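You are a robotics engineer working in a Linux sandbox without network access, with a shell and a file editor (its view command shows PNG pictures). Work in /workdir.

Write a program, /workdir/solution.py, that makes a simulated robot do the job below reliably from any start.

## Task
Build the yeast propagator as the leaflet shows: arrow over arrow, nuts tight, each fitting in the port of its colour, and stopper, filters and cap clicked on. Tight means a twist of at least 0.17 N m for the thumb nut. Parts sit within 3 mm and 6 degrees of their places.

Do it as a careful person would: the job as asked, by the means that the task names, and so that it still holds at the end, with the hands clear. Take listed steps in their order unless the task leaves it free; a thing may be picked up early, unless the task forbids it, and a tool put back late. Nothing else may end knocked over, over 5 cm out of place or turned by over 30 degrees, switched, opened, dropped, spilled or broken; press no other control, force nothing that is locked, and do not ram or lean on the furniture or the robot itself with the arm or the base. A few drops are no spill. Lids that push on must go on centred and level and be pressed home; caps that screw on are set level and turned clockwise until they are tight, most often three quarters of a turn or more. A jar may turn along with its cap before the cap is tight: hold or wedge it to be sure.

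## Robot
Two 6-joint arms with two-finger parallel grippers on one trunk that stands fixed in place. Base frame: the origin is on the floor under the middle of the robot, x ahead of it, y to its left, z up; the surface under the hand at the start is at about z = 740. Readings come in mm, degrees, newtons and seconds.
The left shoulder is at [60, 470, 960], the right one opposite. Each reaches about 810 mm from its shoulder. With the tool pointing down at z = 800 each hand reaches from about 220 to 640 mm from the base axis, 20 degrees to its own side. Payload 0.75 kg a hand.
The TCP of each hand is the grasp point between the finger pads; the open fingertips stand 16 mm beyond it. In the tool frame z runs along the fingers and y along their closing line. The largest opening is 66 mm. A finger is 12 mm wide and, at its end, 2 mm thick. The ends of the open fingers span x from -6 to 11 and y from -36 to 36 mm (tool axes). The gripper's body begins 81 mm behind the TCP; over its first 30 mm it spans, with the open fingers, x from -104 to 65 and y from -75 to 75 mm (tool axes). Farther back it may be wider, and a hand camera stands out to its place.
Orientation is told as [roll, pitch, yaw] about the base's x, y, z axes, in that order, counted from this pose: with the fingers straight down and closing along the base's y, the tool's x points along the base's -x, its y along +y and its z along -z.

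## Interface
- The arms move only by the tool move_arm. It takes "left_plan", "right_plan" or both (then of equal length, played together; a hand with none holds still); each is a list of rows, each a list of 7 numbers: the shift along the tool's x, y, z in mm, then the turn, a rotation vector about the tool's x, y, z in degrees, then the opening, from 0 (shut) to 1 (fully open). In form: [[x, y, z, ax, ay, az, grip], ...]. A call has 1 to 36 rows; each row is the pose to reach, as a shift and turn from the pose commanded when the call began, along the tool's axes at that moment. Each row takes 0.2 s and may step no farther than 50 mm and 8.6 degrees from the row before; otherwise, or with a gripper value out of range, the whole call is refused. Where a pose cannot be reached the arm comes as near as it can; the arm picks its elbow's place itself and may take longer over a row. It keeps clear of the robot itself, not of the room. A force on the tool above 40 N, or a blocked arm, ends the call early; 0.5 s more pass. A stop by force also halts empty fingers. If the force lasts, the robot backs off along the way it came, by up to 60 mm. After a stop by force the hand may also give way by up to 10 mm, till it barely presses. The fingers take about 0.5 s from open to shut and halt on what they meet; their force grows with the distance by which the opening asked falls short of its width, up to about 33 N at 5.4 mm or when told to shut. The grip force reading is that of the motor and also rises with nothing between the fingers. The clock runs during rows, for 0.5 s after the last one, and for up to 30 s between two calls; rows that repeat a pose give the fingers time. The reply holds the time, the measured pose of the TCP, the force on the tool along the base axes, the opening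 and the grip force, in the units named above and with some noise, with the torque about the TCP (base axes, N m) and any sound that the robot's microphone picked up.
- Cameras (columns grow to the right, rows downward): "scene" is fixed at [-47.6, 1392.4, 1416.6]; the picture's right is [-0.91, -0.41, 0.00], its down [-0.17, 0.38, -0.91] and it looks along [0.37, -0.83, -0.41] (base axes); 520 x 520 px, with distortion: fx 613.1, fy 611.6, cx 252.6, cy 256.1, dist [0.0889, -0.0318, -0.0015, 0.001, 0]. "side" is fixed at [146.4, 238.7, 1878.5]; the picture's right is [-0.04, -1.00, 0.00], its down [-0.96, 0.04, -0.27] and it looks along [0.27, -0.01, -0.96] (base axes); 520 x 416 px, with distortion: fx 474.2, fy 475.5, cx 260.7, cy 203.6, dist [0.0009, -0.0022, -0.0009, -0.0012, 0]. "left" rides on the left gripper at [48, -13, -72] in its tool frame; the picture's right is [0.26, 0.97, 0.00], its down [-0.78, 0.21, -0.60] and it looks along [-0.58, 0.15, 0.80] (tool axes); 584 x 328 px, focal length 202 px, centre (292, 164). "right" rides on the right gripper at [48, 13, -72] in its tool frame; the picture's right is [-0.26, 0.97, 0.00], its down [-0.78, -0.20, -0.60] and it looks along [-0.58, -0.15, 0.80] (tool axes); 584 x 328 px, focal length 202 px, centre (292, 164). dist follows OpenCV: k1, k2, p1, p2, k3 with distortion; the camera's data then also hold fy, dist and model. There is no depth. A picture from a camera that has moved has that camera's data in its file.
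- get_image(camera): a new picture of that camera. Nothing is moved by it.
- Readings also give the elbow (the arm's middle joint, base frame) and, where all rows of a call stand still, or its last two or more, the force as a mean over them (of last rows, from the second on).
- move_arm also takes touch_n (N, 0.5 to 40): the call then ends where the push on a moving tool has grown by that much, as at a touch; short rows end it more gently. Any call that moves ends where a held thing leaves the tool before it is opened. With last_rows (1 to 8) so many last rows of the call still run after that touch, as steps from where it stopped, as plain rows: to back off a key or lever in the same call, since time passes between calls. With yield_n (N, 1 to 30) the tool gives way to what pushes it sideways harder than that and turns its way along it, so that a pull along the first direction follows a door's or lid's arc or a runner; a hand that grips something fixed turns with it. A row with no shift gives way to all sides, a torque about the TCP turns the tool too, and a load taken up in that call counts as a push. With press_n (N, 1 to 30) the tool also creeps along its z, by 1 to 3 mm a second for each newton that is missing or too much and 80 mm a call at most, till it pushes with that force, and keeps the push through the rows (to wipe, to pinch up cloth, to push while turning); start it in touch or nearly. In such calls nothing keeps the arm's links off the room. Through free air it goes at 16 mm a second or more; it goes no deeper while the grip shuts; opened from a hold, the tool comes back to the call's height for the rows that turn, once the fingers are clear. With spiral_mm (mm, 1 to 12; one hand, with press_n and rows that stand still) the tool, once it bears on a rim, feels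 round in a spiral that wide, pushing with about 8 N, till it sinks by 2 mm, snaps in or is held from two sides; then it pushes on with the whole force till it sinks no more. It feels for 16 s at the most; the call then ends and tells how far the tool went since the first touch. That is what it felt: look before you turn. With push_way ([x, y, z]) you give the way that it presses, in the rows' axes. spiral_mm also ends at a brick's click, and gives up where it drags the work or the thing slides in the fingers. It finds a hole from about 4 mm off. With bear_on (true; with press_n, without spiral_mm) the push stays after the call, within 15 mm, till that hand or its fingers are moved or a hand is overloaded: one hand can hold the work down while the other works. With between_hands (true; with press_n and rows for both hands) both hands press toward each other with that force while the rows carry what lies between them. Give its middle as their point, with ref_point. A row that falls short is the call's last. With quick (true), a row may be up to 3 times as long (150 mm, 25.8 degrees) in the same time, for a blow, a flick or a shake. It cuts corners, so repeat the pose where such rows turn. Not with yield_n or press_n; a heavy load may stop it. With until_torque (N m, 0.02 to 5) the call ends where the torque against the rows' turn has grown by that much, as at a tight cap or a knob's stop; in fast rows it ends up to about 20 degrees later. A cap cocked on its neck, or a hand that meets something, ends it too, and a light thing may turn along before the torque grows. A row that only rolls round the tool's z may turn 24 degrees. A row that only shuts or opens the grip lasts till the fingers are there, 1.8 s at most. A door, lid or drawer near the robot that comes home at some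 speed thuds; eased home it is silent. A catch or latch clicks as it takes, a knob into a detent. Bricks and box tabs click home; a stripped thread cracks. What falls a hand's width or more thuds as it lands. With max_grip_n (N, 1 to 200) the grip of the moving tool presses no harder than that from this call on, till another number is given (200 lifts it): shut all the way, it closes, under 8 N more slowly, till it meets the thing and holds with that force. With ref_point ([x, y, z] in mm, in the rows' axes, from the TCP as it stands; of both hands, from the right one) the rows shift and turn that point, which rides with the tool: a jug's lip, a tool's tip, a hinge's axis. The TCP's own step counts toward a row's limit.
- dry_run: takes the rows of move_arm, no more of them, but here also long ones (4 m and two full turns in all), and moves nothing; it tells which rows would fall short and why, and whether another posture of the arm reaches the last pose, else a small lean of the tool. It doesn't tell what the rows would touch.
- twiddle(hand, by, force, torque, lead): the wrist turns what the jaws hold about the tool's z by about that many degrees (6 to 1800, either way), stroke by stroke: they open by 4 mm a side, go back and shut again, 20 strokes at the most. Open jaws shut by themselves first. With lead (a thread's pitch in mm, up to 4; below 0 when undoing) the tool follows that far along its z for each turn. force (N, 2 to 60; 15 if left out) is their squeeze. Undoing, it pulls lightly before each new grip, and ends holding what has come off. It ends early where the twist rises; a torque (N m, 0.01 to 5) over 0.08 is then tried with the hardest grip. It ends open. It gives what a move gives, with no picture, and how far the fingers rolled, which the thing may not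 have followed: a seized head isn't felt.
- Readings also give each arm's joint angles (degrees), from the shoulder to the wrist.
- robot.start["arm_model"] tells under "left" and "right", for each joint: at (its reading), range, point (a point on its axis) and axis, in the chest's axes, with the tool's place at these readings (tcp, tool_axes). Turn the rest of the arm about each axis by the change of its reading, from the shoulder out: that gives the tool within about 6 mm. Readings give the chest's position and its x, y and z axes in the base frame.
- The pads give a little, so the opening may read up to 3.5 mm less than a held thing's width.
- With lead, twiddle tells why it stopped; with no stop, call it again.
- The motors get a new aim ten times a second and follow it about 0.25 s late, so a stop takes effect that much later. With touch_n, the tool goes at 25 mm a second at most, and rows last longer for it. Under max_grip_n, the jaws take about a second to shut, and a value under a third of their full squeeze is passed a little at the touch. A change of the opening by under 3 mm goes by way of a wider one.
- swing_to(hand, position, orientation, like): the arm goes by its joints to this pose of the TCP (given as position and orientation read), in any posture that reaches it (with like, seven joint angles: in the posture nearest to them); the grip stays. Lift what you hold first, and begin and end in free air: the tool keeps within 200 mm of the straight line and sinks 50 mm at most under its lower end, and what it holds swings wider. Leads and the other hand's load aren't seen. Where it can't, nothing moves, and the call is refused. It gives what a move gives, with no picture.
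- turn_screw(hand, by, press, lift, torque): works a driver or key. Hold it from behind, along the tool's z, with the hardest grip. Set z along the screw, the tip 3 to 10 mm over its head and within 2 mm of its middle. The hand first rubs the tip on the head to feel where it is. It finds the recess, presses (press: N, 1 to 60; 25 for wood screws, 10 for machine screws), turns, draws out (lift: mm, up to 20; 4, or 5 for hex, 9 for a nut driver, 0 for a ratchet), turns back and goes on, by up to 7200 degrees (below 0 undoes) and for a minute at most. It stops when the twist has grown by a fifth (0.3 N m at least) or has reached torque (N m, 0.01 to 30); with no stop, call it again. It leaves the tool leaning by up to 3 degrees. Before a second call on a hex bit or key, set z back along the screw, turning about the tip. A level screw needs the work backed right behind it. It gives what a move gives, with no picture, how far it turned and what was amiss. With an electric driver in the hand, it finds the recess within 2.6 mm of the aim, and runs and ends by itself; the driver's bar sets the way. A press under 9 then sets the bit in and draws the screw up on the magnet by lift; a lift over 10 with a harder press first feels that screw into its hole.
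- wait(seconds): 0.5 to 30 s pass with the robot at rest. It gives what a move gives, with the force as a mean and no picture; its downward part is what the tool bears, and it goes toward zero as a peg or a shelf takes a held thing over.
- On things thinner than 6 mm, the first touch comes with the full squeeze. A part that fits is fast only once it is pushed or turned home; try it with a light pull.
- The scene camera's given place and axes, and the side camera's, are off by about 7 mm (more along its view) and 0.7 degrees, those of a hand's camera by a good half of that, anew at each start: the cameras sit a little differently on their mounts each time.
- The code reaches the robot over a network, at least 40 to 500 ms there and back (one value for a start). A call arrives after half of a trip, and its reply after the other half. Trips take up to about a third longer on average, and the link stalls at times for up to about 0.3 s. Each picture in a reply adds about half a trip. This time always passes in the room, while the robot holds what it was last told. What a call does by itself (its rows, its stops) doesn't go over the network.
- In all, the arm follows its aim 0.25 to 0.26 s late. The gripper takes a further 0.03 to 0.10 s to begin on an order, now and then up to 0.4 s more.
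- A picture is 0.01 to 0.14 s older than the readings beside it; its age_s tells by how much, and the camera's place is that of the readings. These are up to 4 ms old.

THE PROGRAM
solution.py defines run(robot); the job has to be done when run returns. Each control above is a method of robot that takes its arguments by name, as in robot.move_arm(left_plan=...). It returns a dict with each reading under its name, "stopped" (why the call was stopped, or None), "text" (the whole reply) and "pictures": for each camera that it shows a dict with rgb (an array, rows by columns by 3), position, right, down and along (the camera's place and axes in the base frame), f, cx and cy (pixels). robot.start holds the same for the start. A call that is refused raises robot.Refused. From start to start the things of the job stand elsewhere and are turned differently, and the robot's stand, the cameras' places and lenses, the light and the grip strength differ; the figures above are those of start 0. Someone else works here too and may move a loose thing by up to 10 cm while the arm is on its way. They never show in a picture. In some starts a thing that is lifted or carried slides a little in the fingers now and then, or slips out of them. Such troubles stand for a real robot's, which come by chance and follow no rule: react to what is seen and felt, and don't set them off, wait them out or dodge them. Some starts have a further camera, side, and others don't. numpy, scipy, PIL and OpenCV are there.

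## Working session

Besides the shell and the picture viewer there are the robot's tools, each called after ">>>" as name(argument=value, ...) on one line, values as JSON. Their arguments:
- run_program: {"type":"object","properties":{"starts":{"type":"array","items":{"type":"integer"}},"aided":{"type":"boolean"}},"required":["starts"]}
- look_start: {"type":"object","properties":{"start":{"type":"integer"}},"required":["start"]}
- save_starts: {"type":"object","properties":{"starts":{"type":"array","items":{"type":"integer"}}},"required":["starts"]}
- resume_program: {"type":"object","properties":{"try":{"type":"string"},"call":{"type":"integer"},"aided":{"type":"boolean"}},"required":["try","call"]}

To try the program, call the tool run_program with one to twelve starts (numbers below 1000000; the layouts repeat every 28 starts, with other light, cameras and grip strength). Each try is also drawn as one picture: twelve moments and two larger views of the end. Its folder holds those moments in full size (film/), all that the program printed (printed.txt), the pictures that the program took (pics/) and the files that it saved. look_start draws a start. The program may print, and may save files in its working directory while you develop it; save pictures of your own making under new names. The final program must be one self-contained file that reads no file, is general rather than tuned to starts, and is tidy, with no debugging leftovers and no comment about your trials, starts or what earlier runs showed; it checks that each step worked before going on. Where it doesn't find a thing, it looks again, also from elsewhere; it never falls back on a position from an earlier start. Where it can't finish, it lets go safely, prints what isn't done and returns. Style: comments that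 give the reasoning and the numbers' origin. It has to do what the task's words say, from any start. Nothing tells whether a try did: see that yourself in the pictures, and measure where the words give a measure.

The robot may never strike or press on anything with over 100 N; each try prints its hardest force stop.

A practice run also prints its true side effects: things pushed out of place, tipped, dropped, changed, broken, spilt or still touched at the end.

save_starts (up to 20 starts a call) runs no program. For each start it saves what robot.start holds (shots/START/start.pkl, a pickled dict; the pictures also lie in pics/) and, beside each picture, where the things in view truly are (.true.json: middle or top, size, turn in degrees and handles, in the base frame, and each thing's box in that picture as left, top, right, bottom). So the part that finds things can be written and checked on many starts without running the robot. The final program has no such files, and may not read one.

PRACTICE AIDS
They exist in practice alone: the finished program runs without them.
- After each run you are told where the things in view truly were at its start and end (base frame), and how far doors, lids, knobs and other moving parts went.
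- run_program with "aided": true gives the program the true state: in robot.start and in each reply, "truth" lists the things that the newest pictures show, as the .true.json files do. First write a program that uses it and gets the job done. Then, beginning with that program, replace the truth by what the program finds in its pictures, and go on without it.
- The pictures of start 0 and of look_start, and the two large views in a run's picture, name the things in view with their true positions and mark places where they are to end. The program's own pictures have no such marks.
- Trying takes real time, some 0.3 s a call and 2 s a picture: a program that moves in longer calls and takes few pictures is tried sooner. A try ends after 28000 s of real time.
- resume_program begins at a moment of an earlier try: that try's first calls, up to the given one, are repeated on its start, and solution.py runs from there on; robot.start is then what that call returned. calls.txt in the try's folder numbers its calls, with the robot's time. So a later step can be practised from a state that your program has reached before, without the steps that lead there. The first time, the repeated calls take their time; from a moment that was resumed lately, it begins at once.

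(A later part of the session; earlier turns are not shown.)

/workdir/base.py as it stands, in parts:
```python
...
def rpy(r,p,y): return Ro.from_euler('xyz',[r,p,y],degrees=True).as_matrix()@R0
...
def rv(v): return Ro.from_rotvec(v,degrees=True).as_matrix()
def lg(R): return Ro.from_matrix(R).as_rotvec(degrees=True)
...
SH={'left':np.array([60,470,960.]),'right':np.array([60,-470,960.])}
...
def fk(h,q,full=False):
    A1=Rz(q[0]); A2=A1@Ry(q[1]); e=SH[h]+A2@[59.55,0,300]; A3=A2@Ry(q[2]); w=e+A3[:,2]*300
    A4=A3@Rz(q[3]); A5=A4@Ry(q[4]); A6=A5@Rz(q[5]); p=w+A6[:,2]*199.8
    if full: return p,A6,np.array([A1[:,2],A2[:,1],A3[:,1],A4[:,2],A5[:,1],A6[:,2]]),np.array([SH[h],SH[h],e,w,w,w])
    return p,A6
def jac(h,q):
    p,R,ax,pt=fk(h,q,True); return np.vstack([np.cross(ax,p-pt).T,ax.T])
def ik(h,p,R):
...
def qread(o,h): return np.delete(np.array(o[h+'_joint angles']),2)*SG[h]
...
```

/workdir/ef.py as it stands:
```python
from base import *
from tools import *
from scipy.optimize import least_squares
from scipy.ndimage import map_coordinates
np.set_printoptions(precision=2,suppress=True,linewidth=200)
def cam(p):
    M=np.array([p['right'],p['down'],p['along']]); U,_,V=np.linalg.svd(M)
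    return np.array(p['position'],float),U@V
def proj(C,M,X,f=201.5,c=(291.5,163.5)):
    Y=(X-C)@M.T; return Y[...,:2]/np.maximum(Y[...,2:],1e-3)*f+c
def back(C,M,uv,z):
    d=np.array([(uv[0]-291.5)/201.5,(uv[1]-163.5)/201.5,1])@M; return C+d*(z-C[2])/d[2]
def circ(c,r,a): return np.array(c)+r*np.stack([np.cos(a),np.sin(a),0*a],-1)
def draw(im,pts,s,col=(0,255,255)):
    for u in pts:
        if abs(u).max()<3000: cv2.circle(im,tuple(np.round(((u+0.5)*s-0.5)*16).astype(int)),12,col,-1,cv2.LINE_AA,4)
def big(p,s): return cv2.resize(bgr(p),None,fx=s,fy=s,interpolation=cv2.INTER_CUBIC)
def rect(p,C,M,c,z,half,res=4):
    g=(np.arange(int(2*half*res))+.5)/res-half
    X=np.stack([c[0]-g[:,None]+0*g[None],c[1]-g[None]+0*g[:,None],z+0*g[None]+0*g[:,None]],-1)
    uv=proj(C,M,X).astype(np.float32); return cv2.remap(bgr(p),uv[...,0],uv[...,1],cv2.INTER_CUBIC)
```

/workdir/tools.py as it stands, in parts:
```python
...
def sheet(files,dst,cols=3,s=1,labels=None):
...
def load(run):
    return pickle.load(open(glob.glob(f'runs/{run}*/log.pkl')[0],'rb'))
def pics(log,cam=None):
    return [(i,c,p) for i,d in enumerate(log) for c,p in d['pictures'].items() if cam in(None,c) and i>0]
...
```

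```bash
cd /workdir; cat > tube.py <<'E'
from ef import *
def hidden(T,C,X,eps=0.3):
    """T: n x 6 tubes (x,y,ri,ro,z0,z1)"""
    D=X-C; dz=np.where(abs(D[:,2])<1e-6,1e-6,D[:,2])[:,None]
    ta=(T[:,4]+eps-C[2])/dz; tb=(T[:,5]-eps-C[2])/dz
    t0=np.clip(np.minimum(ta,tb),0,1); t1=np.clip(np.maximum(ta,tb),0,1)
    ox,oy=C[0]-T[:,0],C[1]-T[:,1]; a=(D[:,0]**2+D[:,1]**2)[:,None]+1e-9; b=D[:,:1]*ox+D[:,1:2]*oy; c=ox*ox+oy*oy
    r2=lambda t:a*t*t+2*b*t+c
    lo=r2(np.clip(-b/a,t0,t1)); hi=np.maximum(r2(t0),r2(t1))
    return ((t1>t0)&(lo<(T[:,3]-eps)**2)&(hi>np.where(T[:,2]>0,(T[:,2]+eps)**2,-1))).any(1)
def pts(T,S):
    i=S[:,0].astype(int); r=np.where(S[:,1]>0,T[i,3],T[i,2]); 
    return np.stack([T[i,0]+r*np.cos(S[:,3]),T[i,1]+r*np.sin(S[:,3]),T[i,4]+S[:,2]*(T[i,5]-T[i,4])],-1)
def samples(T,E,C,M,gap=3):
    S=[];tan=[]
    for i,(t,e) in enumerate(zip(T,E)):
        c=np.array([t[0],t[1],t[5]]); dep=(c-C)@M[2]; sc=201.5/max(dep,40)
        az=np.arctan2(C[1]-t[1],C[0]-t[0]); dd=np.hypot(C[1]-t[1],C[0]-t[0])
        for ch,o,zf in(('t',1,1),('i',0,1),('b',1,0),('j',0,0)):
            if ch in e:
                n=int(np.clip(6.28*t[2+o]*sc/gap,8,120)); a=np.arange(n)*2*np.pi/n
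                S.append(np.stack([i+0*a,o+0*a,zf+0*a,a],-1)); tan.append(np.stack([-np.sin(a),np.cos(a),0*a],-1))
        if 's' in e and dd>t[3]*1.5:
            n=int(np.clip((t[5]-t[4])*sc*dd/np.linalg.norm(c-C)/gap,0,25)); z=(np.arange(n)+.5)/max(n,1)
            for sg in(-1,1):
                S.append(np.stack([i+0*z,1+0*z,z,az+sg*np.arccos(t[3]/dd)+0*z],-1)); tan.append(np.tile([0,0,1.],(n,1)))
    S=np.vstack(S); tan=np.vstack(tan); X=pts(T,S); u=proj(C,M,X); t=proj(C,M,X+tan*.1)-u; t/=np.linalg.norm(t,axis=1)[:,None]+1e-12
    ok=(u[:,0]>3)&(u[:,0]<580)&(u[:,1]>3)&(u[:,1]<324)&((X-C)@M[2]>30)
    ok[ok]=~hidden(T,C,X[ok])
    return S[ok],u[ok],np.stack([t[:,1],-t[:,0]],-1)[ok]
def prep(p):
    return cv2.GaussianBlur(np.log(p['rgb'].astype(np.float32)+25),(0,0),.5)
def search(im,u,n,w):
    s=np.arange(-w-1,w+1.01,.25); t=np.stack([n[:,1],-n[:,0]],-1); pr=0
    for k in(-1,0,1):
        P=(u[:,None]+s[None,:,None]*n[:,None]+k*t[:,None]).astype(np.float32); pr=pr+cv2.remap(im,P[...,0],P[...,1],cv2.INTER_CUBIC,borderMode=cv2.BORDER_REPLICATE)/3
    d=pr[:,6:]-pr[:,:-6]; m=d.mean(-1,keepdims=True); g=np.sqrt(m[...,0]**2+6*((d-m)**2).sum(-1)); s=s[3:-3]
    pk=np.zeros_like(g); pk[:,1:-1]=np.where((g[:,1:-1]>=g[:,2:])&(g[:,1:-1]>=g[:,:-2]),g[:,1:-1],0)
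    k=np.argmax(np.sqrt(pk)*np.exp(-.5*(s/(w*.7))**2),1).clip(1,len(s)-2); r=np.arange(len(u))
    a,b,c=g[r,k-1],g[r,k],g[r,k+1]; off=s[k]+.25*np.clip((a-c)/(2*(a-2*b+c)-1e-9),-1,1)
    return u+n*off[:,None],pk[r,k]>.07
def fmask(L,h):
    m=np.percentile([p['rgb'].max(-1) for i,c,p in pics(L,h)],90,axis=0)<85
    return cv2.dilate(cv2.morphologyEx(m.astype(np.uint8),cv2.MORPH_OPEN,np.ones((3,3))),np.ones((9,9)))>0
E
cat > ba1.py <<'E'
from tube import *
from scipy.sparse import lil_matrix
import sys
L=load('005'); h='left'; FM=fmask(L,h)
G=dict(px=559,py=513,pyaw=5,pt=746,pr=44,po=11,ph=752,pi=6,pi2=5,bo=13,bi=8,hr=82,hd=4,sx=506,sy=259,syaw=0,sz=770,so=97,ri=70,ro=75,rz=778,ur=82,up=5,uz=881,ut=3,gx=344,gy=644,gi=56,gz=752,sz2=766)
SIG={k:2. for k in G}; SIG.update(px=.3,py=.3,sx=.3,sy=.3,gx=.3,gy=.3,gz=.3,pyaw=.3,syaw=.3)
def model(g):
    T=[];E=[]
    def add(c,ri,ro,z0,z1,e): T.append([c[0],c[1],ri,ro,z0,z1]); E.append(e)
    pol=lambda x,y,r,a:(x+r*np.cos(np.radians(a)),y+r*np.sin(np.radians(a)))
    c=(g['px'],g['py']); add(c,0,96,740,g['pt'],'t'); add(c,g['bi'],g['bo'],g['pt'],768,'tis')
    for k in range(6): add(pol(*c,g['pr'],g['pyaw']+30+60*k),g['pi'],g['po'],g['pt'],g['ph'],'tbs')
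    for k in range(3): add(pol(*c,g['hr'],g['pyaw']+120*k),0,g['hd'],g['pt']-.1,g['pt'],'t')
    c=(g['sx'],g['sy']); add(c,0,100,740,g['sz2'],'t'); add(c,0,g['so'],750,g['sz'],''); add(c,g['ri'],g['ro'],g['sz'],g['rz'],'tbj')
    for k in range(3):
        u=pol(*c,g['ur'],g['syaw']+120*k); add(u,0,g['up'],g['sz'],g['uz'],'ts'); add(u,0,g['ut'],g['uz'],901,'ts')
    add((g['gx'],g['gy']),g['gi'],69,740,g['gz'],'tib')
    return np.array(T),E
P=[(i,p,prep(p)) for i,c,p in pics(L,h)]
keys=list(G); x=np.concatenate([[G[k] for k in keys]]+[[2.24,-.54,-5.99,4.3,4.5,-2]]*len(P)); x0=x.copy(); nk=len(keys)
def cams(e,i,p):
    C,M=cam(p); o=L[i]['last']; T=np.array(o[h+'_position']); R=rpy(*o[h+'_orientation']); D=R@rv(e[:3])@R.T
    return T+D@(C-T)+R@e[3:6],M@D.T
for it,w in enumerate((8,6,4,4,3,3,2,2,2,1.5)):
    T,E=model(dict(zip(keys,x))); obs=[]
    for k,(i,p,im) in enumerate(P):
        C,M=cams(x[nk+6*k:nk+6*k+6],i,p); S,u,n=samples(T,E,C,M); ok=~FM[u[:,1].astype(int),u[:,0].astype(int)]; S,u,n=S[ok],u[ok],n[ok]
        v,ok=search(im,u,n,w); obs.append((S[ok],v[ok],n[ok]))
    def rk(T,e,k): S,v,n=obs[k]; return ((proj(*cams(e,*P[k][:2]),pts(T,S))-v)*n).sum(1)
    for gn in range(4):
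        T,E=model(dict(zip(keys,x))); Ts=[model(dict(zip(keys,x[:nk]+.01*np.eye(nk)[j])))[0] for j in range(nk)]
        sg=np.concatenate([[SIG[k]*(1 if it>1 else .1) for k in keys]]+[[2,2,2,4,4,4]]*len(P)); H=np.diag(1/sg**2); g=(x-x0)/sg**2; rs=[]
        for k in range(len(P)):
            e=x[nk+6*k:nk+6*k+6]; r=rk(T,e,k); J=np.stack([(rk(t,e,k)-r)/.01 for t in Ts]+[(rk(T,e+.01*d,k)-r)/.01 for d in np.eye(6)],1)
            W=1/(1+(r/(w*.25))**2); idx=np.r_[0:nk,nk+6*k:nk+6*k+6]; H[np.ix_(idx,idx)]+=J.T@(J*W[:,None]); g[idx]+=J.T@(W*r); rs.append(r)
        x=x-np.linalg.solve(H,g)
    print(w,np.median(abs(np.concatenate(rs))))
print({k:round(v,2) for k,v in zip(keys,x.tolist())})
sd=np.sqrt(np.diag(np.linalg.inv(H)))*.5
for k,(i,p,im) in enumerate(P): print(i,x[nk+6*k:nk+6*k+6],sd[nk+6*k:nk+6*k+6],len(rs[k]),np.median(abs(rs[k])).round(2),qread(L[i]['last'],h))
pickle.dump(({i:x[nk+6*k:nk+6*k+6] for k,(i,p,im) in enumerate(P)},{i:H[nk+6*k:nk+6*k+6,nk+6*k:nk+6*k+6] for k,(i,p,im) in enumerate(P)}),open('ba1.pkl','wb'))
ims=[]
for k,(i,p,im) in enumerate(P):
    if i in(24,12,16,32):
        C,M=cams(x[nk+6*k:nk+6*k+6],i,p); S,u,n=samples(T,E,C,M); im=big(p,3); draw(im,u,3); ims.append(im[:660,420:1500])
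sheet(ims,'v/a.png',2,.9)
E
time python3 ba1.py
```

```text
8 0.9751185786954363
6 0.5274153353548944
4 0.3448475113078856
4 0.32202625508423666
3 0.27273147072691073
3 0.2634795731618911
2 0.22279936565246594
2 0.21291083966073776
2 0.20334586679400915
1.5 0.18133972779372376
{'px': 558.92, 'py': 513.24, 'pyaw': 4.75, 'pt': 746.2, 'pr': 43.09, 'po': 11.41, 'ph': 753.95, 'pi': 6.0, 'pi2': 5.0, 'bo': 14.0, 'bi': 8.25, 'hr': 83.03, 'hd': 3.52, 'sx': 505.92, 'sy': 258.98, 'syaw': -0.15, 'sz': 771.63, 'so': 97.0, 'ri': 68.99, 'ro': 70.06, 'rz': 777.41, 'ur': 82.25, 'up': 2.6, 'uz': 880.5, 'ut': 0.79, 'gx': 343.99, 'gy': 644.21, 'gi': 56.99, 'gz': 751.98, 'sz2': 770.81}
2 [ 2.48  0.99 -4.9   5.12 -1.62 -6.05] [0.06 0.07 0.05 0.4  0.4  0.41] 556 0.21 [-32.5  -6.2 100.3   0.2  87.5 -32.5]
6 [ 2.38  0.31 -5.42 -0.51  0.24 -3.89] [0.04 0.04 0.03 0.17 0.18 0.18] 780 0.4 [-25.4  28.7  67.3  -0.   85.2   0.1]
8 [ 2.13  1.65 -5.49  0.87  0.73 -2.85] [0.03 0.05 0.03 0.2  0.15 0.18] 520 0.33 [-25.4  29.4  71.4  -0.1  79.8 -39.7]
10 [ 2.1  -2.33 -4.54  6.44  1.65 -6.54] [0.15 0.17 0.05 0.54 0.51 0.22] 315 0.39 [-25.4  29.7  71.4   0.1  80.   39.8]
12 [ 1.08 -0.52 -6.35  1.82  0.39 -6.81] [0.04 0.06 0.03 0.27 0.16 0.17] 709 0.22 [-24.9  -7.5 124.9  -0.9  34.2   1.2]
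14 [ 0.73  2.61 -5.4   2.97  1.51 -3.45] [0.06 0.04 0.04 0.18 0.23 0.2 ] 590 0.32 [-25.4  29.8  73.4  -0.   77.8 -90. ]
16 [-0.5  -1.13 -8.37 -0.87  0.13 -4.08] [0.1  0.11 0.15 0.35 0.3  0.17] 315 0.3 [-25.4  30.1  72.8  -0.   78.1  90. ]
18 [ 2.1  -0.35 -4.88  3.44  1.65 -3.56] [0.11 0.15 0.05 0.57 0.43 0.21] 333 0.12 [ 4.9 30.4 66.6 -0.  84.   0.4]
20 [ 1.95 -0.39 -5.44  3.02  2.14 -3.19] [0.08 0.09 0.05 0.2  0.2  0.12] 389 0.12 [ 5.  35.4 76.7 -0.  68.4  0.4]
22 [ 1.79 -0.4  -5.71  2.98  1.91 -2.76] [0.05 0.06 0.05 0.12 0.12 0.08] 472 0.14 [ 5.  39.7 79.3 -0.  61.5  0.4]
24 [ 1.66  1.55 -5.76  1.67  2.09 -2.98] [0.03 0.05 0.04 0.11 0.11 0.08] 542 0.13 [  5.   40.1  79.3  -0.   61.5 -59.5]
26 [ 0.14 -0.89 -6.39  4.56  3.68 -4.23] [0.06 0.06 0.05 0.13 0.13 0.09] 460 0.13 [  4.7  24.9 106.    0.2  31.   40. ]
28 [ 2.16 -0.37 -5.01  3.12  1.75 -3.57] [0.09 0.14 0.04 0.46 0.35 0.18] 344 0.1 [ 4.7 31.  69.4  0.3 80.7  0.2]
30 [ 1.85 -0.36 -5.64  1.17  3.43 -3.53] [0.05 0.11 0.03 0.39 0.21 0.17] 440 0.11 [ 31.3   1.9 114.9  -0.   64.9  -0.1]
32 [ 1.5  -0.29 -6.13  0.63  4.6  -2.77] [0.06 0.16 0.05 0.3  0.16 0.12] 230 0.07 [ 31.4  12.1 122.6  -0.   45.7  -0. ]
34 [-0.27 -1.2  -6.16  5.12  3.37 -2.96] [0.06 0.03 0.03 0.12 0.18 0.11] 513 0.11 [ 31.4  12.3 122.9  -0.   45.3  69.9]
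36 [ 1.85 -0.37 -5.67  1.15  3.2  -3.47] [0.05 0.12 0.03 0.39 0.21 0.17] 439 0.1 [ 31.5   1.8 115.9  -0.1  64.2   0.5]
38 [ 2.02 -0.45 -5.54  3.5  -0.8  -4.29] [0.04 0.04 0.03 0.2  0.23 0.17] 595 0.14 [ -4.5  -7.1 121.5  -0.1  67.4   0.5]
40 [ 1.71 -0.52 -5.91  3.33  0.16 -3.67] [0.03 0.03 0.03 0.13 0.16 0.12] 620 0.11 [ -4.5  -0.8 128.   -0.   53.1   0.5]
42 [ 0.69 -2.1  -6.85 13.33 -5.52  1.45] [0.1  0.14 0.08 0.32 0.54 0.49] 251 0.55 [ -4.9  -0.6 128.2   0.2  52.8 -70.2]
44 [ 1.04 -0.56 -6.21  2.27  0.05 -6.47] [0.04 0.04 0.03 0.2  0.25 0.14] 657 0.19 [ -5.2 -41.2 155.4   0.3  36.5  -0.4]
46 [ 2.08 -0.4  -5.38  3.24 -0.79 -4.53] [0.05 0.05 0.03 0.24 0.28 0.18] 582 0.16 [ -4.8 -10.  117.8  -0.   73.    0.1]
48 [ 2.98 -1.76 -7.19 -0.11  4.46 -3.92] [0.1  0.07 0.09 0.46 0.33 0.67] 360 0.4 [-54.3  19.6  80.1  -0.1  81.2   0.2]
50 [ 2.82 -0.66 -5.09  3.04  6.55 -2.91] [0.14 0.25 0.18 0.71 0.69 1.06] 93 0.18 [-54.3  27.2  91.2  -0.1  62.    0.2]
52 [ 1.31  0.12 -6.    7.65 -2.68 -1.69] [0.06 0.12 0.07 0.52 0.26 0.69] 224 0.43 [-54.3  27.2  91.4  -0.2  62.  -49.3]
54 [ 1.94  1.   -6.93 -3.47  5.5  -1.93] [0.11 0.1  0.12 0.5  0.34 0.83] 190 0.33 [-54.7   3.3 129.9   0.7  18.5  -0.5]
56 [ 3.26 -1.8  -6.99  0.6   5.03 -6.05] [0.07 0.06 0.08 0.43 0.32 0.49] 392 0.43 [-54.7  19.4  76.5  -0.   85.3   0.2]
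real	0m5.931s
user	0m9.922s
sys	0m0.140s
```

View /workdir/v/a.png

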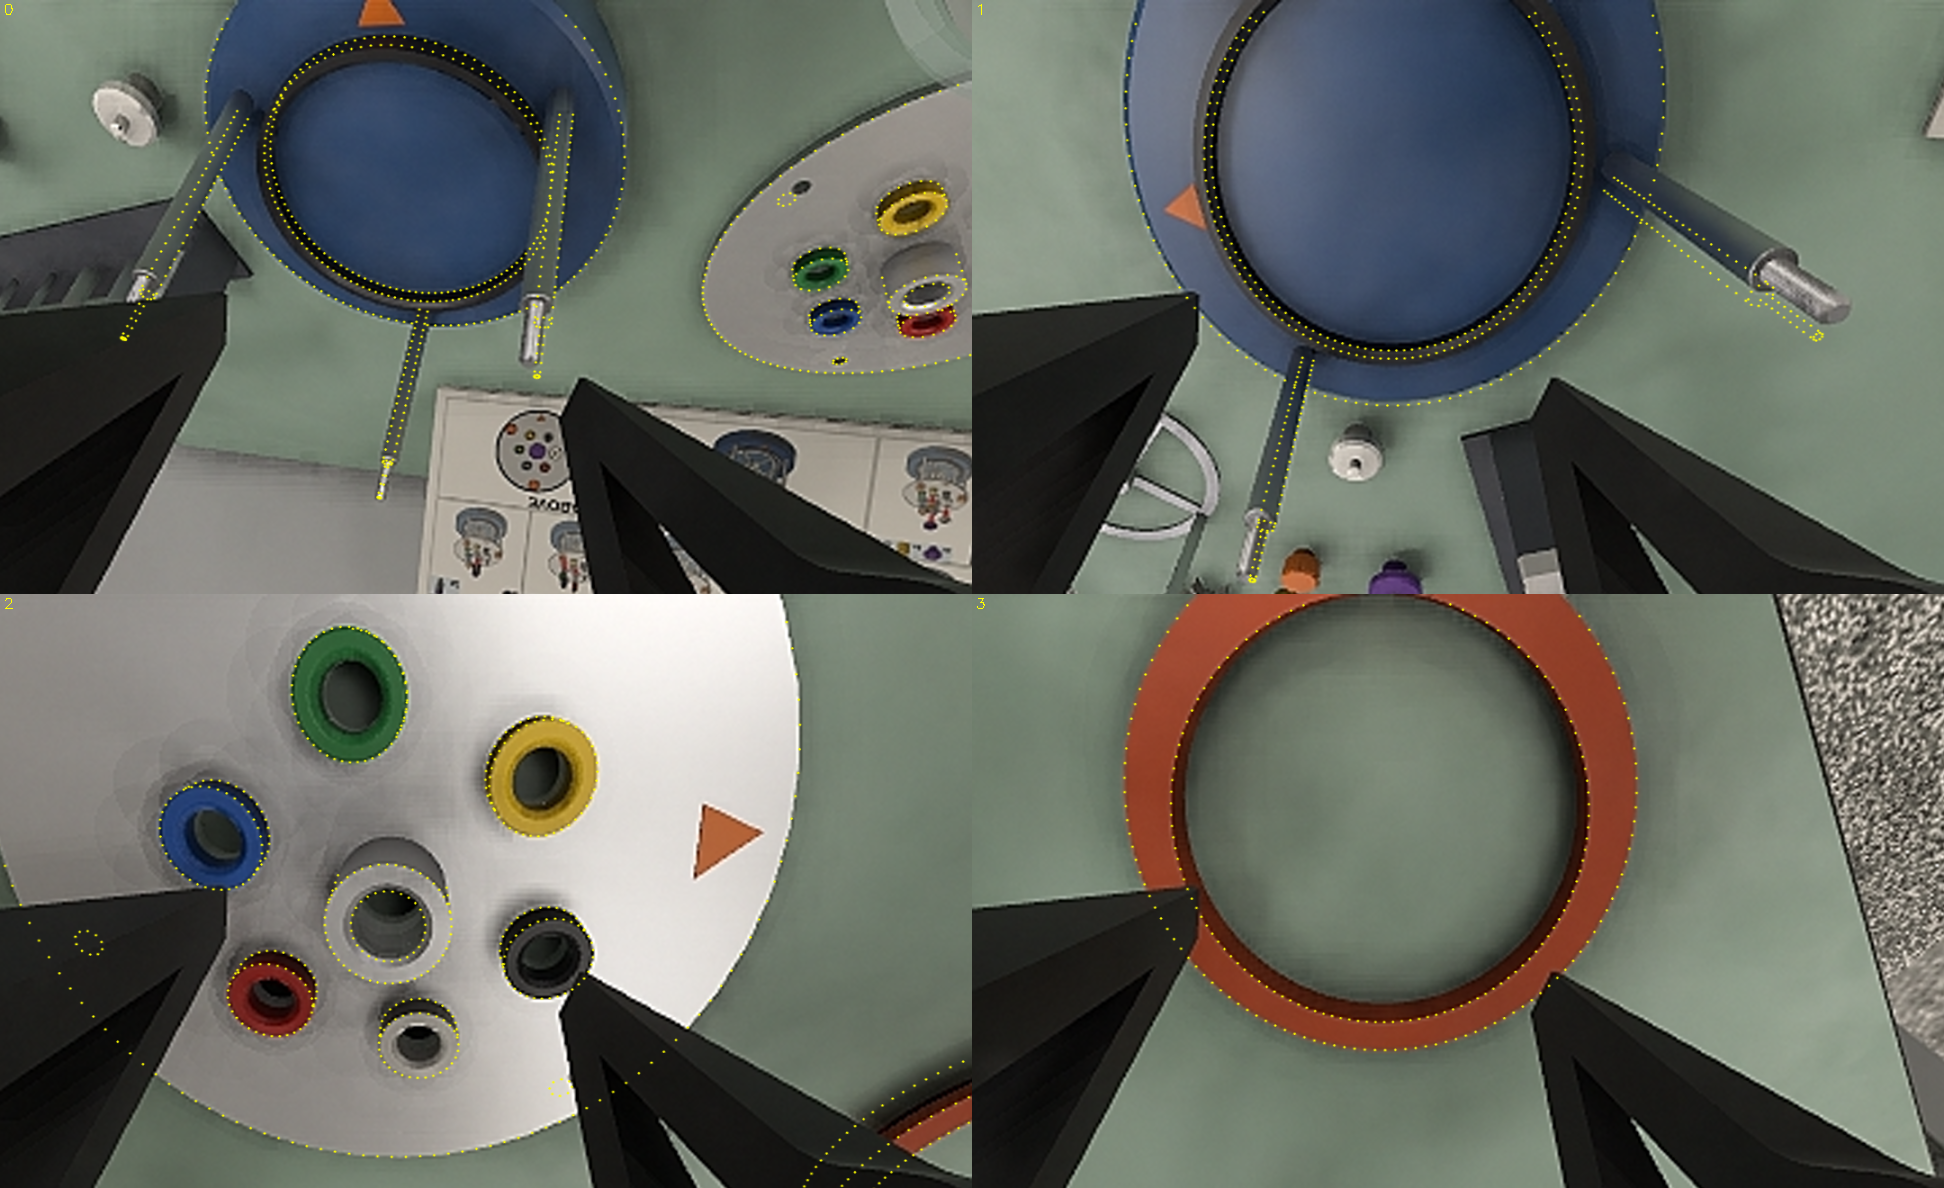

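```bash
cd /workdir; cat > arm1.py <<'E'
from tube import *
L=load('005'); h='left'
Es,Hs=pickle.load(open('ba1.pkl','rb'))
def qof(i):
    o=L[i]['last']; return ik(h,np.array(o[h+'_position']),rpy(*o[h+'_orientation']))
def grav(h,q):
    p,R,ax,pt=fk(h,q,True); e,w=pt[2],pt[3]
    ms=[(0.8,SH[h]+(e-SH[h])*.7,1),(0.7,e+(w-e)*.5,2),(0.9,w+R[:,2]*70,5)]
    return np.array([sum(np.cross(c-pt[j],[0,0,-9.81e-3*m])@ax[j] for m,c,k in ms if j<=k) for j in range(6)])
def err(x,q):
    p,R=fk(h,q); qt=q+x[:6]+np.r_[0,x[12],x[13],0,x[14],0]*grav(h,q); pt,Rt=fk(h,qt); 
    return np.r_[lg(R.T@Rt@rv(x[6:9])),R.T@(pt+Rt@x[9:12]-p)]
if __name__=='__main__':
  import sys
  ids=[int(a) for a in sys.argv[1:]] or [i for i in Es if 18<=i<=46 and i!=42]
  for sc in(1e-3,1):
    sg=np.r_[[5]*6,[.5]*3,[4]*3,[sc]*3]
    def res(x): return np.concatenate([np.linalg.cholesky(np.linalg.inv(np.linalg.inv(Hs[i])*.25+np.diag([.03]*3+[.15]*3)**2)).T@(err(x,qof(i))-Es[i]) for i in ids]+[x/sg])
    r=least_squares(res,np.zeros(15),loss='soft_l1'); print(r.x,r.cost); print(np.sqrt(np.diag(np.linalg.inv(r.jac.T@r.jac))))
    for i in Es: print(i,'*' if i in ids else ' ',Es[i]-err(r.x,qof(i)))
  pickle.dump({i:err(r.x,qof(i)) for i in Es},open('arm1.pkl','wb'))
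E
python3 arm1.py
```

```text
[ 0.75  0.05 -0.08 -1.81 -0.66 -4.06  0.24  0.22 -0.03  5.59  1.76 -3.55  0.    0.   -0.  ] 238.31811208875052
[0.04 0.07 0.09 0.05 0.1  0.5  0.04 0.05 0.5  0.27 0.29 0.41 0.   0.   0.  ]
2   [ 0.33  0.31  0.03  0.62  0.19 -2.28]
6   [ 0.3   0.73 -0.41 -3.6  -1.33 -0.41]
8   [ 0.09  0.77 -0.32 -2.57  0.87  0.76]
10   [ 0.86 -0.9   0.62  2.51 -1.57 -3.16]
12   [ 0.17 -0.04 -0.11 -1.12 -2.4  -3.34]
14   [-0.15  0.6  -0.17 -2.36  2.9   0.28]
16   [-0.12  0.46 -3.15 -7.01 -3.77 -0.66]
18 * [ 0.03  0.07  0.15  0.35 -0.03 -0.08]
20 * [-0.    0.04  0.07 -0.07  0.07  0.24]
22 * [-0.06  0.03 -0.   -0.11 -0.45  0.64]
24 * [ 0.04  0.27 -0.04 -1.74  2.59  0.6 ]
26 * [-0.22 -0.14 -0.03 -1.12 -1.48 -0.91]
28 * [ 0.09  0.05  0.14  0.01  0.05 -0.14]
30 * [-0.07  0.07 -0.02 -1.81  3.43  0.07]
32 * [-0.06  0.15 -0.03 -2.34  3.43  0.73]
34 * [-0.35  0.03 -0.04  0.3  -0.41  0.5 ]
36 * [-0.06  0.07 -0.04 -1.8   3.18  0.14]
38 * [ 0.07 -0.01  0.01  0.56 -0.19 -0.63]
40 * [ 0.   -0.07  0.02  0.39 -0.   -0.08]
42   [-0.65 -3.46 -0.9   7.57 -3.75  5.21]
44 * [ 0.06 -0.1  -0.01 -0.68 -0.33 -2.88]
46 * [ 0.08  0.03  0.    0.27  0.04 -0.86]
48   [ 0.91 -1.34 -2.06 -3.16  3.39 -0.38]
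50   [ 0.95 -0.23  0.61  0.02  4.82  0.57]
52   [-0.48 -0.91 -0.3   4.07 -2.16  1.93]
54   [ 1.45  1.46 -0.47 -6.56  1.18  1.42]
56   [ 1.18 -1.38 -1.99 -2.46  3.99 -2.52]
[ 0.72 -0.8   0.15 -1.82 -0.69 -4.09  0.22  0.39 -0.03  4.36  2.04 -1.96  0.06  0.03  0.32] 215.2277048542674
[0.04 0.18 0.14 0.04 0.11 0.5  0.04 0.05 0.5  0.3  0.28 0.66 0.01 0.05 0.35]
2   [ 0.18  0.38  0.02 -0.11 -1.1  -2.45]
6   [ 0.3   0.63 -0.42 -3.71 -1.35 -0.62]
8   [ 0.06  0.65 -0.33 -2.58 -0.06  0.55]
10   [ 0.9  -1.01  0.62  2.96 -0.88 -3.32]
12   [ 0.16  0.   -0.1  -0.83 -2.51 -2.44]
14   [-0.19  0.42 -0.17 -1.51  1.25  0.07]
16   [-0.04  0.31 -3.15 -5.45 -2.91 -0.79]
18 * [ 0.03 -0.04  0.15  0.28 -0.04 -0.31]
20 * [ 0.   -0.07  0.07  0.04  0.04  0.09]
22 * [-0.06 -0.08 -0.    0.12 -0.5   0.54]
24 * [ 0.01  0.13 -0.04 -1.32  1.54  0.47]
26 * [-0.17 -0.23 -0.03 -0.17 -1.29 -0.3 ]
28 * [ 0.1  -0.06  0.13 -0.03  0.02 -0.36]
30 * [-0.08  0.17 -0.02 -2.12  3.3   0.13]
32 * [-0.06  0.24 -0.03 -2.07  3.26  1.06]
34 * [-0.11 -0.03 -0.04  1.41  0.12  0.88]
36 * [-0.07  0.18 -0.04 -2.09  3.06  0.19]
38 * [ 0.07  0.15  0.    0.15 -0.32 -0.74]
40 * [-0.    0.07  0.02  0.38 -0.17  0.03]
42   [-0.94 -3.54 -0.9   8.14 -5.2   5.3 ]
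44 * [ 0.03  0.14 -0.01 -0.45 -0.57 -3.06]
46 * [ 0.08  0.18 -0.01 -0.33 -0.09 -1.01]
48   [ 0.91 -1.38 -2.07 -3.45  3.35 -0.43]
50   [ 0.95 -0.29  0.6   0.07  4.75  0.65]
52   [-0.55 -1.01 -0.3   4.27 -3.21  1.99]
54   [ 1.44  1.48 -0.46 -5.75  1.    2.3 ]
56   [ 1.18 -1.43 -1.99 -2.79  3.95 -2.58]
```

```bash
cd /workdir; cat > arm1.py <<'E'
from tube import *
L=load('005'); h='left'
Es,Hs=pickle.load(open('ba1.pkl','rb'))
def qof(i):
    o=L[i]['last']; return ik(h,np.array(o[h+'_position']),rpy(*o[h+'_orientation']))
def grav(h,q):
    p,R,ax,pt=fk(h,q,True); e,w=pt[2],pt[3]
    ms=[(0.8,SH[h]+(e-SH[h])*.7,1),(0.7,e+(w-e)*.5,2),(0.9,w+R[:,2]*70,5)]
    return np.array([sum(np.cross(c-pt[j],[0,0,-9.81e-3*m])@ax[j] for m,c,k in ms if j<=k) for j in range(6)])
def err(x,q):
    p,R=fk(h,q); qt=q+x[:6]+np.r_[0,x[12],x[13],0,x[14],0]*grav(h,q); pt,Rt,ax,c=fk(h,qt,True); 
    pt=pt+x[15:18]+x[18]*(c[2]-c[1])/306+x[19]*(c[3]-c[2])/300
    return np.r_[lg(R.T@Rt@rv(x[6:9])),R.T@(pt+Rt@x[9:12]-p)]
if __name__=='__main__':
  import sys
  ids=[int(a) for a in sys.argv[1:]] or [i for i in Es if 18<=i<=46 and i!=42]
  for sc,sb,sl in((1e-3,15,1e-3),(1,15,1e-3),(1,15,3)):
    sg=np.r_[[5]*6,[.5]*3,[6]*3,[sc]*3,[sb]*3,[sl]*2]
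    def res(x): return np.concatenate([np.linalg.cholesky(np.linalg.inv(np.linalg.inv(Hs[i])*.25+np.diag([.03]*3+[.15]*3)**2)).T@(err(x,qof(i))-Es[i]) for i in ids]+[x/sg])
    r=least_squares(res,np.zeros(20),loss='soft_l1'); print(r.x,r.cost); print(np.sqrt(np.diag(np.linalg.inv(r.jac.T@r.jac))))
    if sl==1e-3 and sc==1:
      for i in Es: print(i,'*' if i in ids else ' ',Es[i]-err(r.x,qof(i)))
      pickle.dump({i:err(r.x,qof(i)) for i in Es},open('arm1.pkl','wb'))
E
python3 arm1.py
```

```text
[ 0.56  0.21 -0.6  -1.94 -0.58 -4.19  0.07  0.46 -0.03  2.1   1.24 -2.2  -0.   -0.   -0.   -6.41  1.73 -0.2   0.    0.  ] 45.71759093118409
[0.04 0.04 0.08 0.04 0.09 0.5  0.04 0.04 0.5  0.18 0.17 0.6  0.   0.   0.   0.24 0.33 0.8  0.   0.  ]
[ 0.54  0.28 -0.52 -1.97 -0.51 -4.2   0.05  0.45 -0.03  2.13  1.31 -2.99 -0.01 -0.05 -0.2  -6.48  1.83 -1.14  0.    0.  ] 41.78813700717342
[0.04 0.12 0.12 0.04 0.09 0.5  0.04 0.04 0.5  0.19 0.17 1.11 0.01 0.03 0.23 0.27 0.35 1.28 0.   0.  ]
2   [ 0.23  0.21 -0.05 -1.53  1.09 -1.96]
6   [ 0.31  0.78 -0.49 -4.79  2.29 -0.38]
8   [-0.04  0.65 -0.38 -4.75  0.8   0.74]
10   [ 1.09 -0.81  0.57  4.75  4.09 -3.1 ]
12   [ 0.14  0.05 -0.03 -0.14  0.47 -1.02]
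14   [-0.25  0.2  -0.22 -2.32 -1.37  0.12]
16   [ 0.35  0.4  -3.19 -0.07  0.78 -0.61]
18 * [ 0.04  0.13  0.08 -0.48  0.13 -0.03]
20 * [ 0.02  0.09  0.05 -0.39  0.16  0.08]
22 * [-0.04  0.07 -0.01 -0.28 -0.41  0.27]
24 * [-0.09  0.04 -0.05 -0.03 -0.49  0.09]
26 * [ 0.02 -0.04  0.04 -0.09  0.16 -0.19]
28 * [ 0.11  0.11  0.08 -0.7   0.2  -0.15]
30 * [-0.05  0.08 -0.04 -0.05  0.32  0.05]
32 * [-0.01  0.13  0.01 -0.29  0.18  0.09]
34 * [-0.01 -0.   -0.01  0.15 -0.13 -0.1 ]
36 * [-0.03  0.08 -0.05 -0.05  0.06  0.1 ]
38 * [ 0.1   0.   -0.02  0.24  0.22 -0.52]
40 * [ 0.04 -0.08  0.04  0.37  0.31 -0.31]
42   [-0.73 -3.75 -0.89  9.64 -6.88  4.87]
44 * [ 0.02 -0.04  0.06  0.44 -0.4   0.13]
46 * [ 0.1   0.05 -0.04 -0.23  0.48 -0.49]
48   [ 0.93 -1.29 -2.13 -2.73  9.92 -0.27]
50   [ 0.98 -0.19  0.6   0.99 11.26  0.3 ]
52   [-0.6  -1.09 -0.31  1.11  0.15  1.56]
54   [ 1.46  1.53 -0.36 -4.43  7.03  2.36]
56   [ 1.19 -1.33 -2.06 -2.16 10.57 -2.38]
[ 0.53  0.07 -0.46 -1.96 -0.61 -4.21  0.06  0.43 -0.03  2.19  1.34 -2.77  0.01  0.01 -0.31 -6.85  1.78 -0.37  0.63  1.4 ] 31.571555528782653
[0.04 0.12 0.11 0.04 0.1  0.5  0.04 0.04 0.5  0.14 0.14 0.7  0.01 0.04 0.22 0.28 0.31 0.82 0.17 0.48]
```

```bash
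cd /workdir; python3 - <<'E'
import re
s=open('ba1.py').read()
s=s.replace("x=np.concatenate([[G[k] for k in keys]]+[[2.24,-.54,-5.99,4.3,4.5,-2]]*len(P))","A=pickle.load(open('arm1.pkl','rb')); x=np.concatenate([[G[k] for k in keys]]+[A[i] for i,p,im in P])")
s=s.replace("[[2,2,2,4,4,4]]*len(P)","[[.05,.05,.05,.15,.15,.15] if it<6 else [.3,.3,.3,1,1,1]]*len(P)").replace("(1 if it>1 else .1)","(.3 if k in('up','ut','ri','ro') and it<3 else 1)")
s=s.replace("pr=44,po=11,ph=752","pr=43,po=11.4,ph=754").replace("bo=13","bo=14").replace("hr=82,hd=4","hr=83,hd=3.5").replace("ur=82","ur=83").replace("gi=56","gi=57").replace("ri=70,ro=75,rz=778","ri=67,ro=74,rz=780").replace("sz=770","sz=772").replace("sz2=766","sz2=769")
s=s.replace("(8,6,4,4,3,3,2,2,2,1.5)","(5,4,3,3,3,2,2,2,2,1.5)")
open('ba1.py','w').write(s)
E
python3 ba1.py | head -11; python3 arm1.py 2 6 8 10 12 14 16 18 20 22 24 26 28 30 32 34 36 38 40 42 44 46 48 50 52 54 56
```

```text
5 0.23594095876821558
4 0.20697555946412133
3 0.1804531904616974
3 0.17812939935194394
3 0.17603351902001246
2 0.15637811310822047
2 0.13329992800232904
2 0.1274681915694148
2 0.12540645217250967
1.5 0.11980109776923474
{'px': 558.85, 'py': 513.07, 'pyaw': 4.76, 'pt': 746.17, 'pr': 43.09, 'po': 11.4, 'ph': 753.93, 'pi': 6.0, 'pi2': 5.0, 'bo': 14.01, 'bi': 8.22, 'hr': 83.16, 'hd': 3.55, 'sx': 505.94, 'sy': 259.11, 'syaw': -0.03, 'sz': 774.08, 'so': 97.0, 'ri': 66.07, 'ro': 71.99, 'rz': 783.77, 'ur': 84.58, 'up': 4.98, 'uz': 880.42, 'ut': 3.06, 'gx': 344.05, 'gy': 644.12, 'gi': 57.01, 'gz': 752.01, 'sz2': 770.69}
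[ 0.56  0.2  -0.66 -1.95 -0.5  -4.19  0.03  0.44 -0.03  2.23  1.17 -2.34 -0.   -0.   -0.   -6.32  1.53 -0.5   0.    0.  ] 91.43385151912523
[0.02 0.03 0.04 0.02 0.05 0.5  0.02 0.02 0.5  0.1  0.09 0.3  0.   0.   0.   0.11 0.12 0.42 0.   0.  ]
[ 0.54  0.29 -0.55 -1.96 -0.45 -4.2   0.04  0.44 -0.03  2.27  1.21 -3.33 -0.01 -0.05 -0.31 -6.36  1.65 -1.56  0.    0.  ] 80.90229710012846
[0.02 0.07 0.06 0.02 0.06 0.5  0.02 0.02 0.5  0.09 0.09 0.51 0.01 0.02 0.15 0.11 0.12 0.6  0.   0.  ]
2 * [ 0.05 -0.01 -0.04 -0.41  0.09 -0.11]
6 * [ 0.07 -0.04 -0.01  0.49 -0.03 -0.33]
8 * [ 0.01 -0.11  0.01  0.24 -0.28 -0.18]
10 * [ 0.01 -0.11 -0.04 -0.06 -0.01 -0.21]
12 * [ 0.08  0.04 -0.05 -0.02  0.36 -0.45]
14 * [-0.07  0.03 -0.01  0.34 -0.23 -0.22]
16 * [-0.01 -0.26 -0.48  0.3  -0.08  0.  ]
18 * [ 0.01  0.05  0.03 -0.18 -0.02  0.36]
20 * [-0.    0.06 -0.01 -0.23  0.15  0.37]
22 * [-0.    0.06 -0.02 -0.14 -0.31  0.52]
24 * [-0.07  0.06 -0.04 -0.   -0.16  0.34]
26 * [ 0.   -0.02 -0.02 -0.03  0.04 -0.09]
28 * [ 0.05  0.01  0.01 -0.39 -0.03  0.25]
30 * [-0.05  0.06 -0.   -0.11  0.41  0.18]
32 * [-0.05  0.06  0.03 -0.2   0.25  0.16]
34 * [-0.    0.01  0.02  0.09 -0.07 -0.05]
36 * [-0.04  0.07 -0.02 -0.1   0.15  0.23]
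38 * [ 0.04 -0.03  0.01  0.37  0.13 -0.07]
40 * [ 0.01 -0.06  0.04  0.29  0.3  -0.04]
42 * [ 0.02  0.1   0.06 -0.3   0.41 -0.22]
44 * [ 0.07  0.01  0.02  0.15 -0.07  0.14]
46 * [ 0.03 -0.01  0.01  0.05  0.26  0.03]
48 * [-0.01  0.09  0.11  0.12 -0.03 -0.05]
50 * [-0.06 -0.02  0.02  0.11 -0.09 -0.09]
52 * [ 0.03  0.02 -0.02 -0.53  0.05 -0.09]
54 * [ 0.06 -0.09  0.02 -0.32  0.35 -0.46]
56 * [ 0.01  0.07  0.08 -0.18  0.06 -0.16]
[ 0.53  0.12 -0.46 -1.95 -0.52 -4.21  0.05  0.43 -0.03  2.28  1.23 -2.81  0.   -0.03 -0.3  -6.42  1.75 -0.85  0.32  0.63] 75.7792134497322
[0.02 0.09 0.07 0.02 0.06 0.5  0.02 0.02 0.5  0.09 0.09 0.51 0.01 0.02 0.15 0.1  0.12 0.61 0.15 0.27]
```

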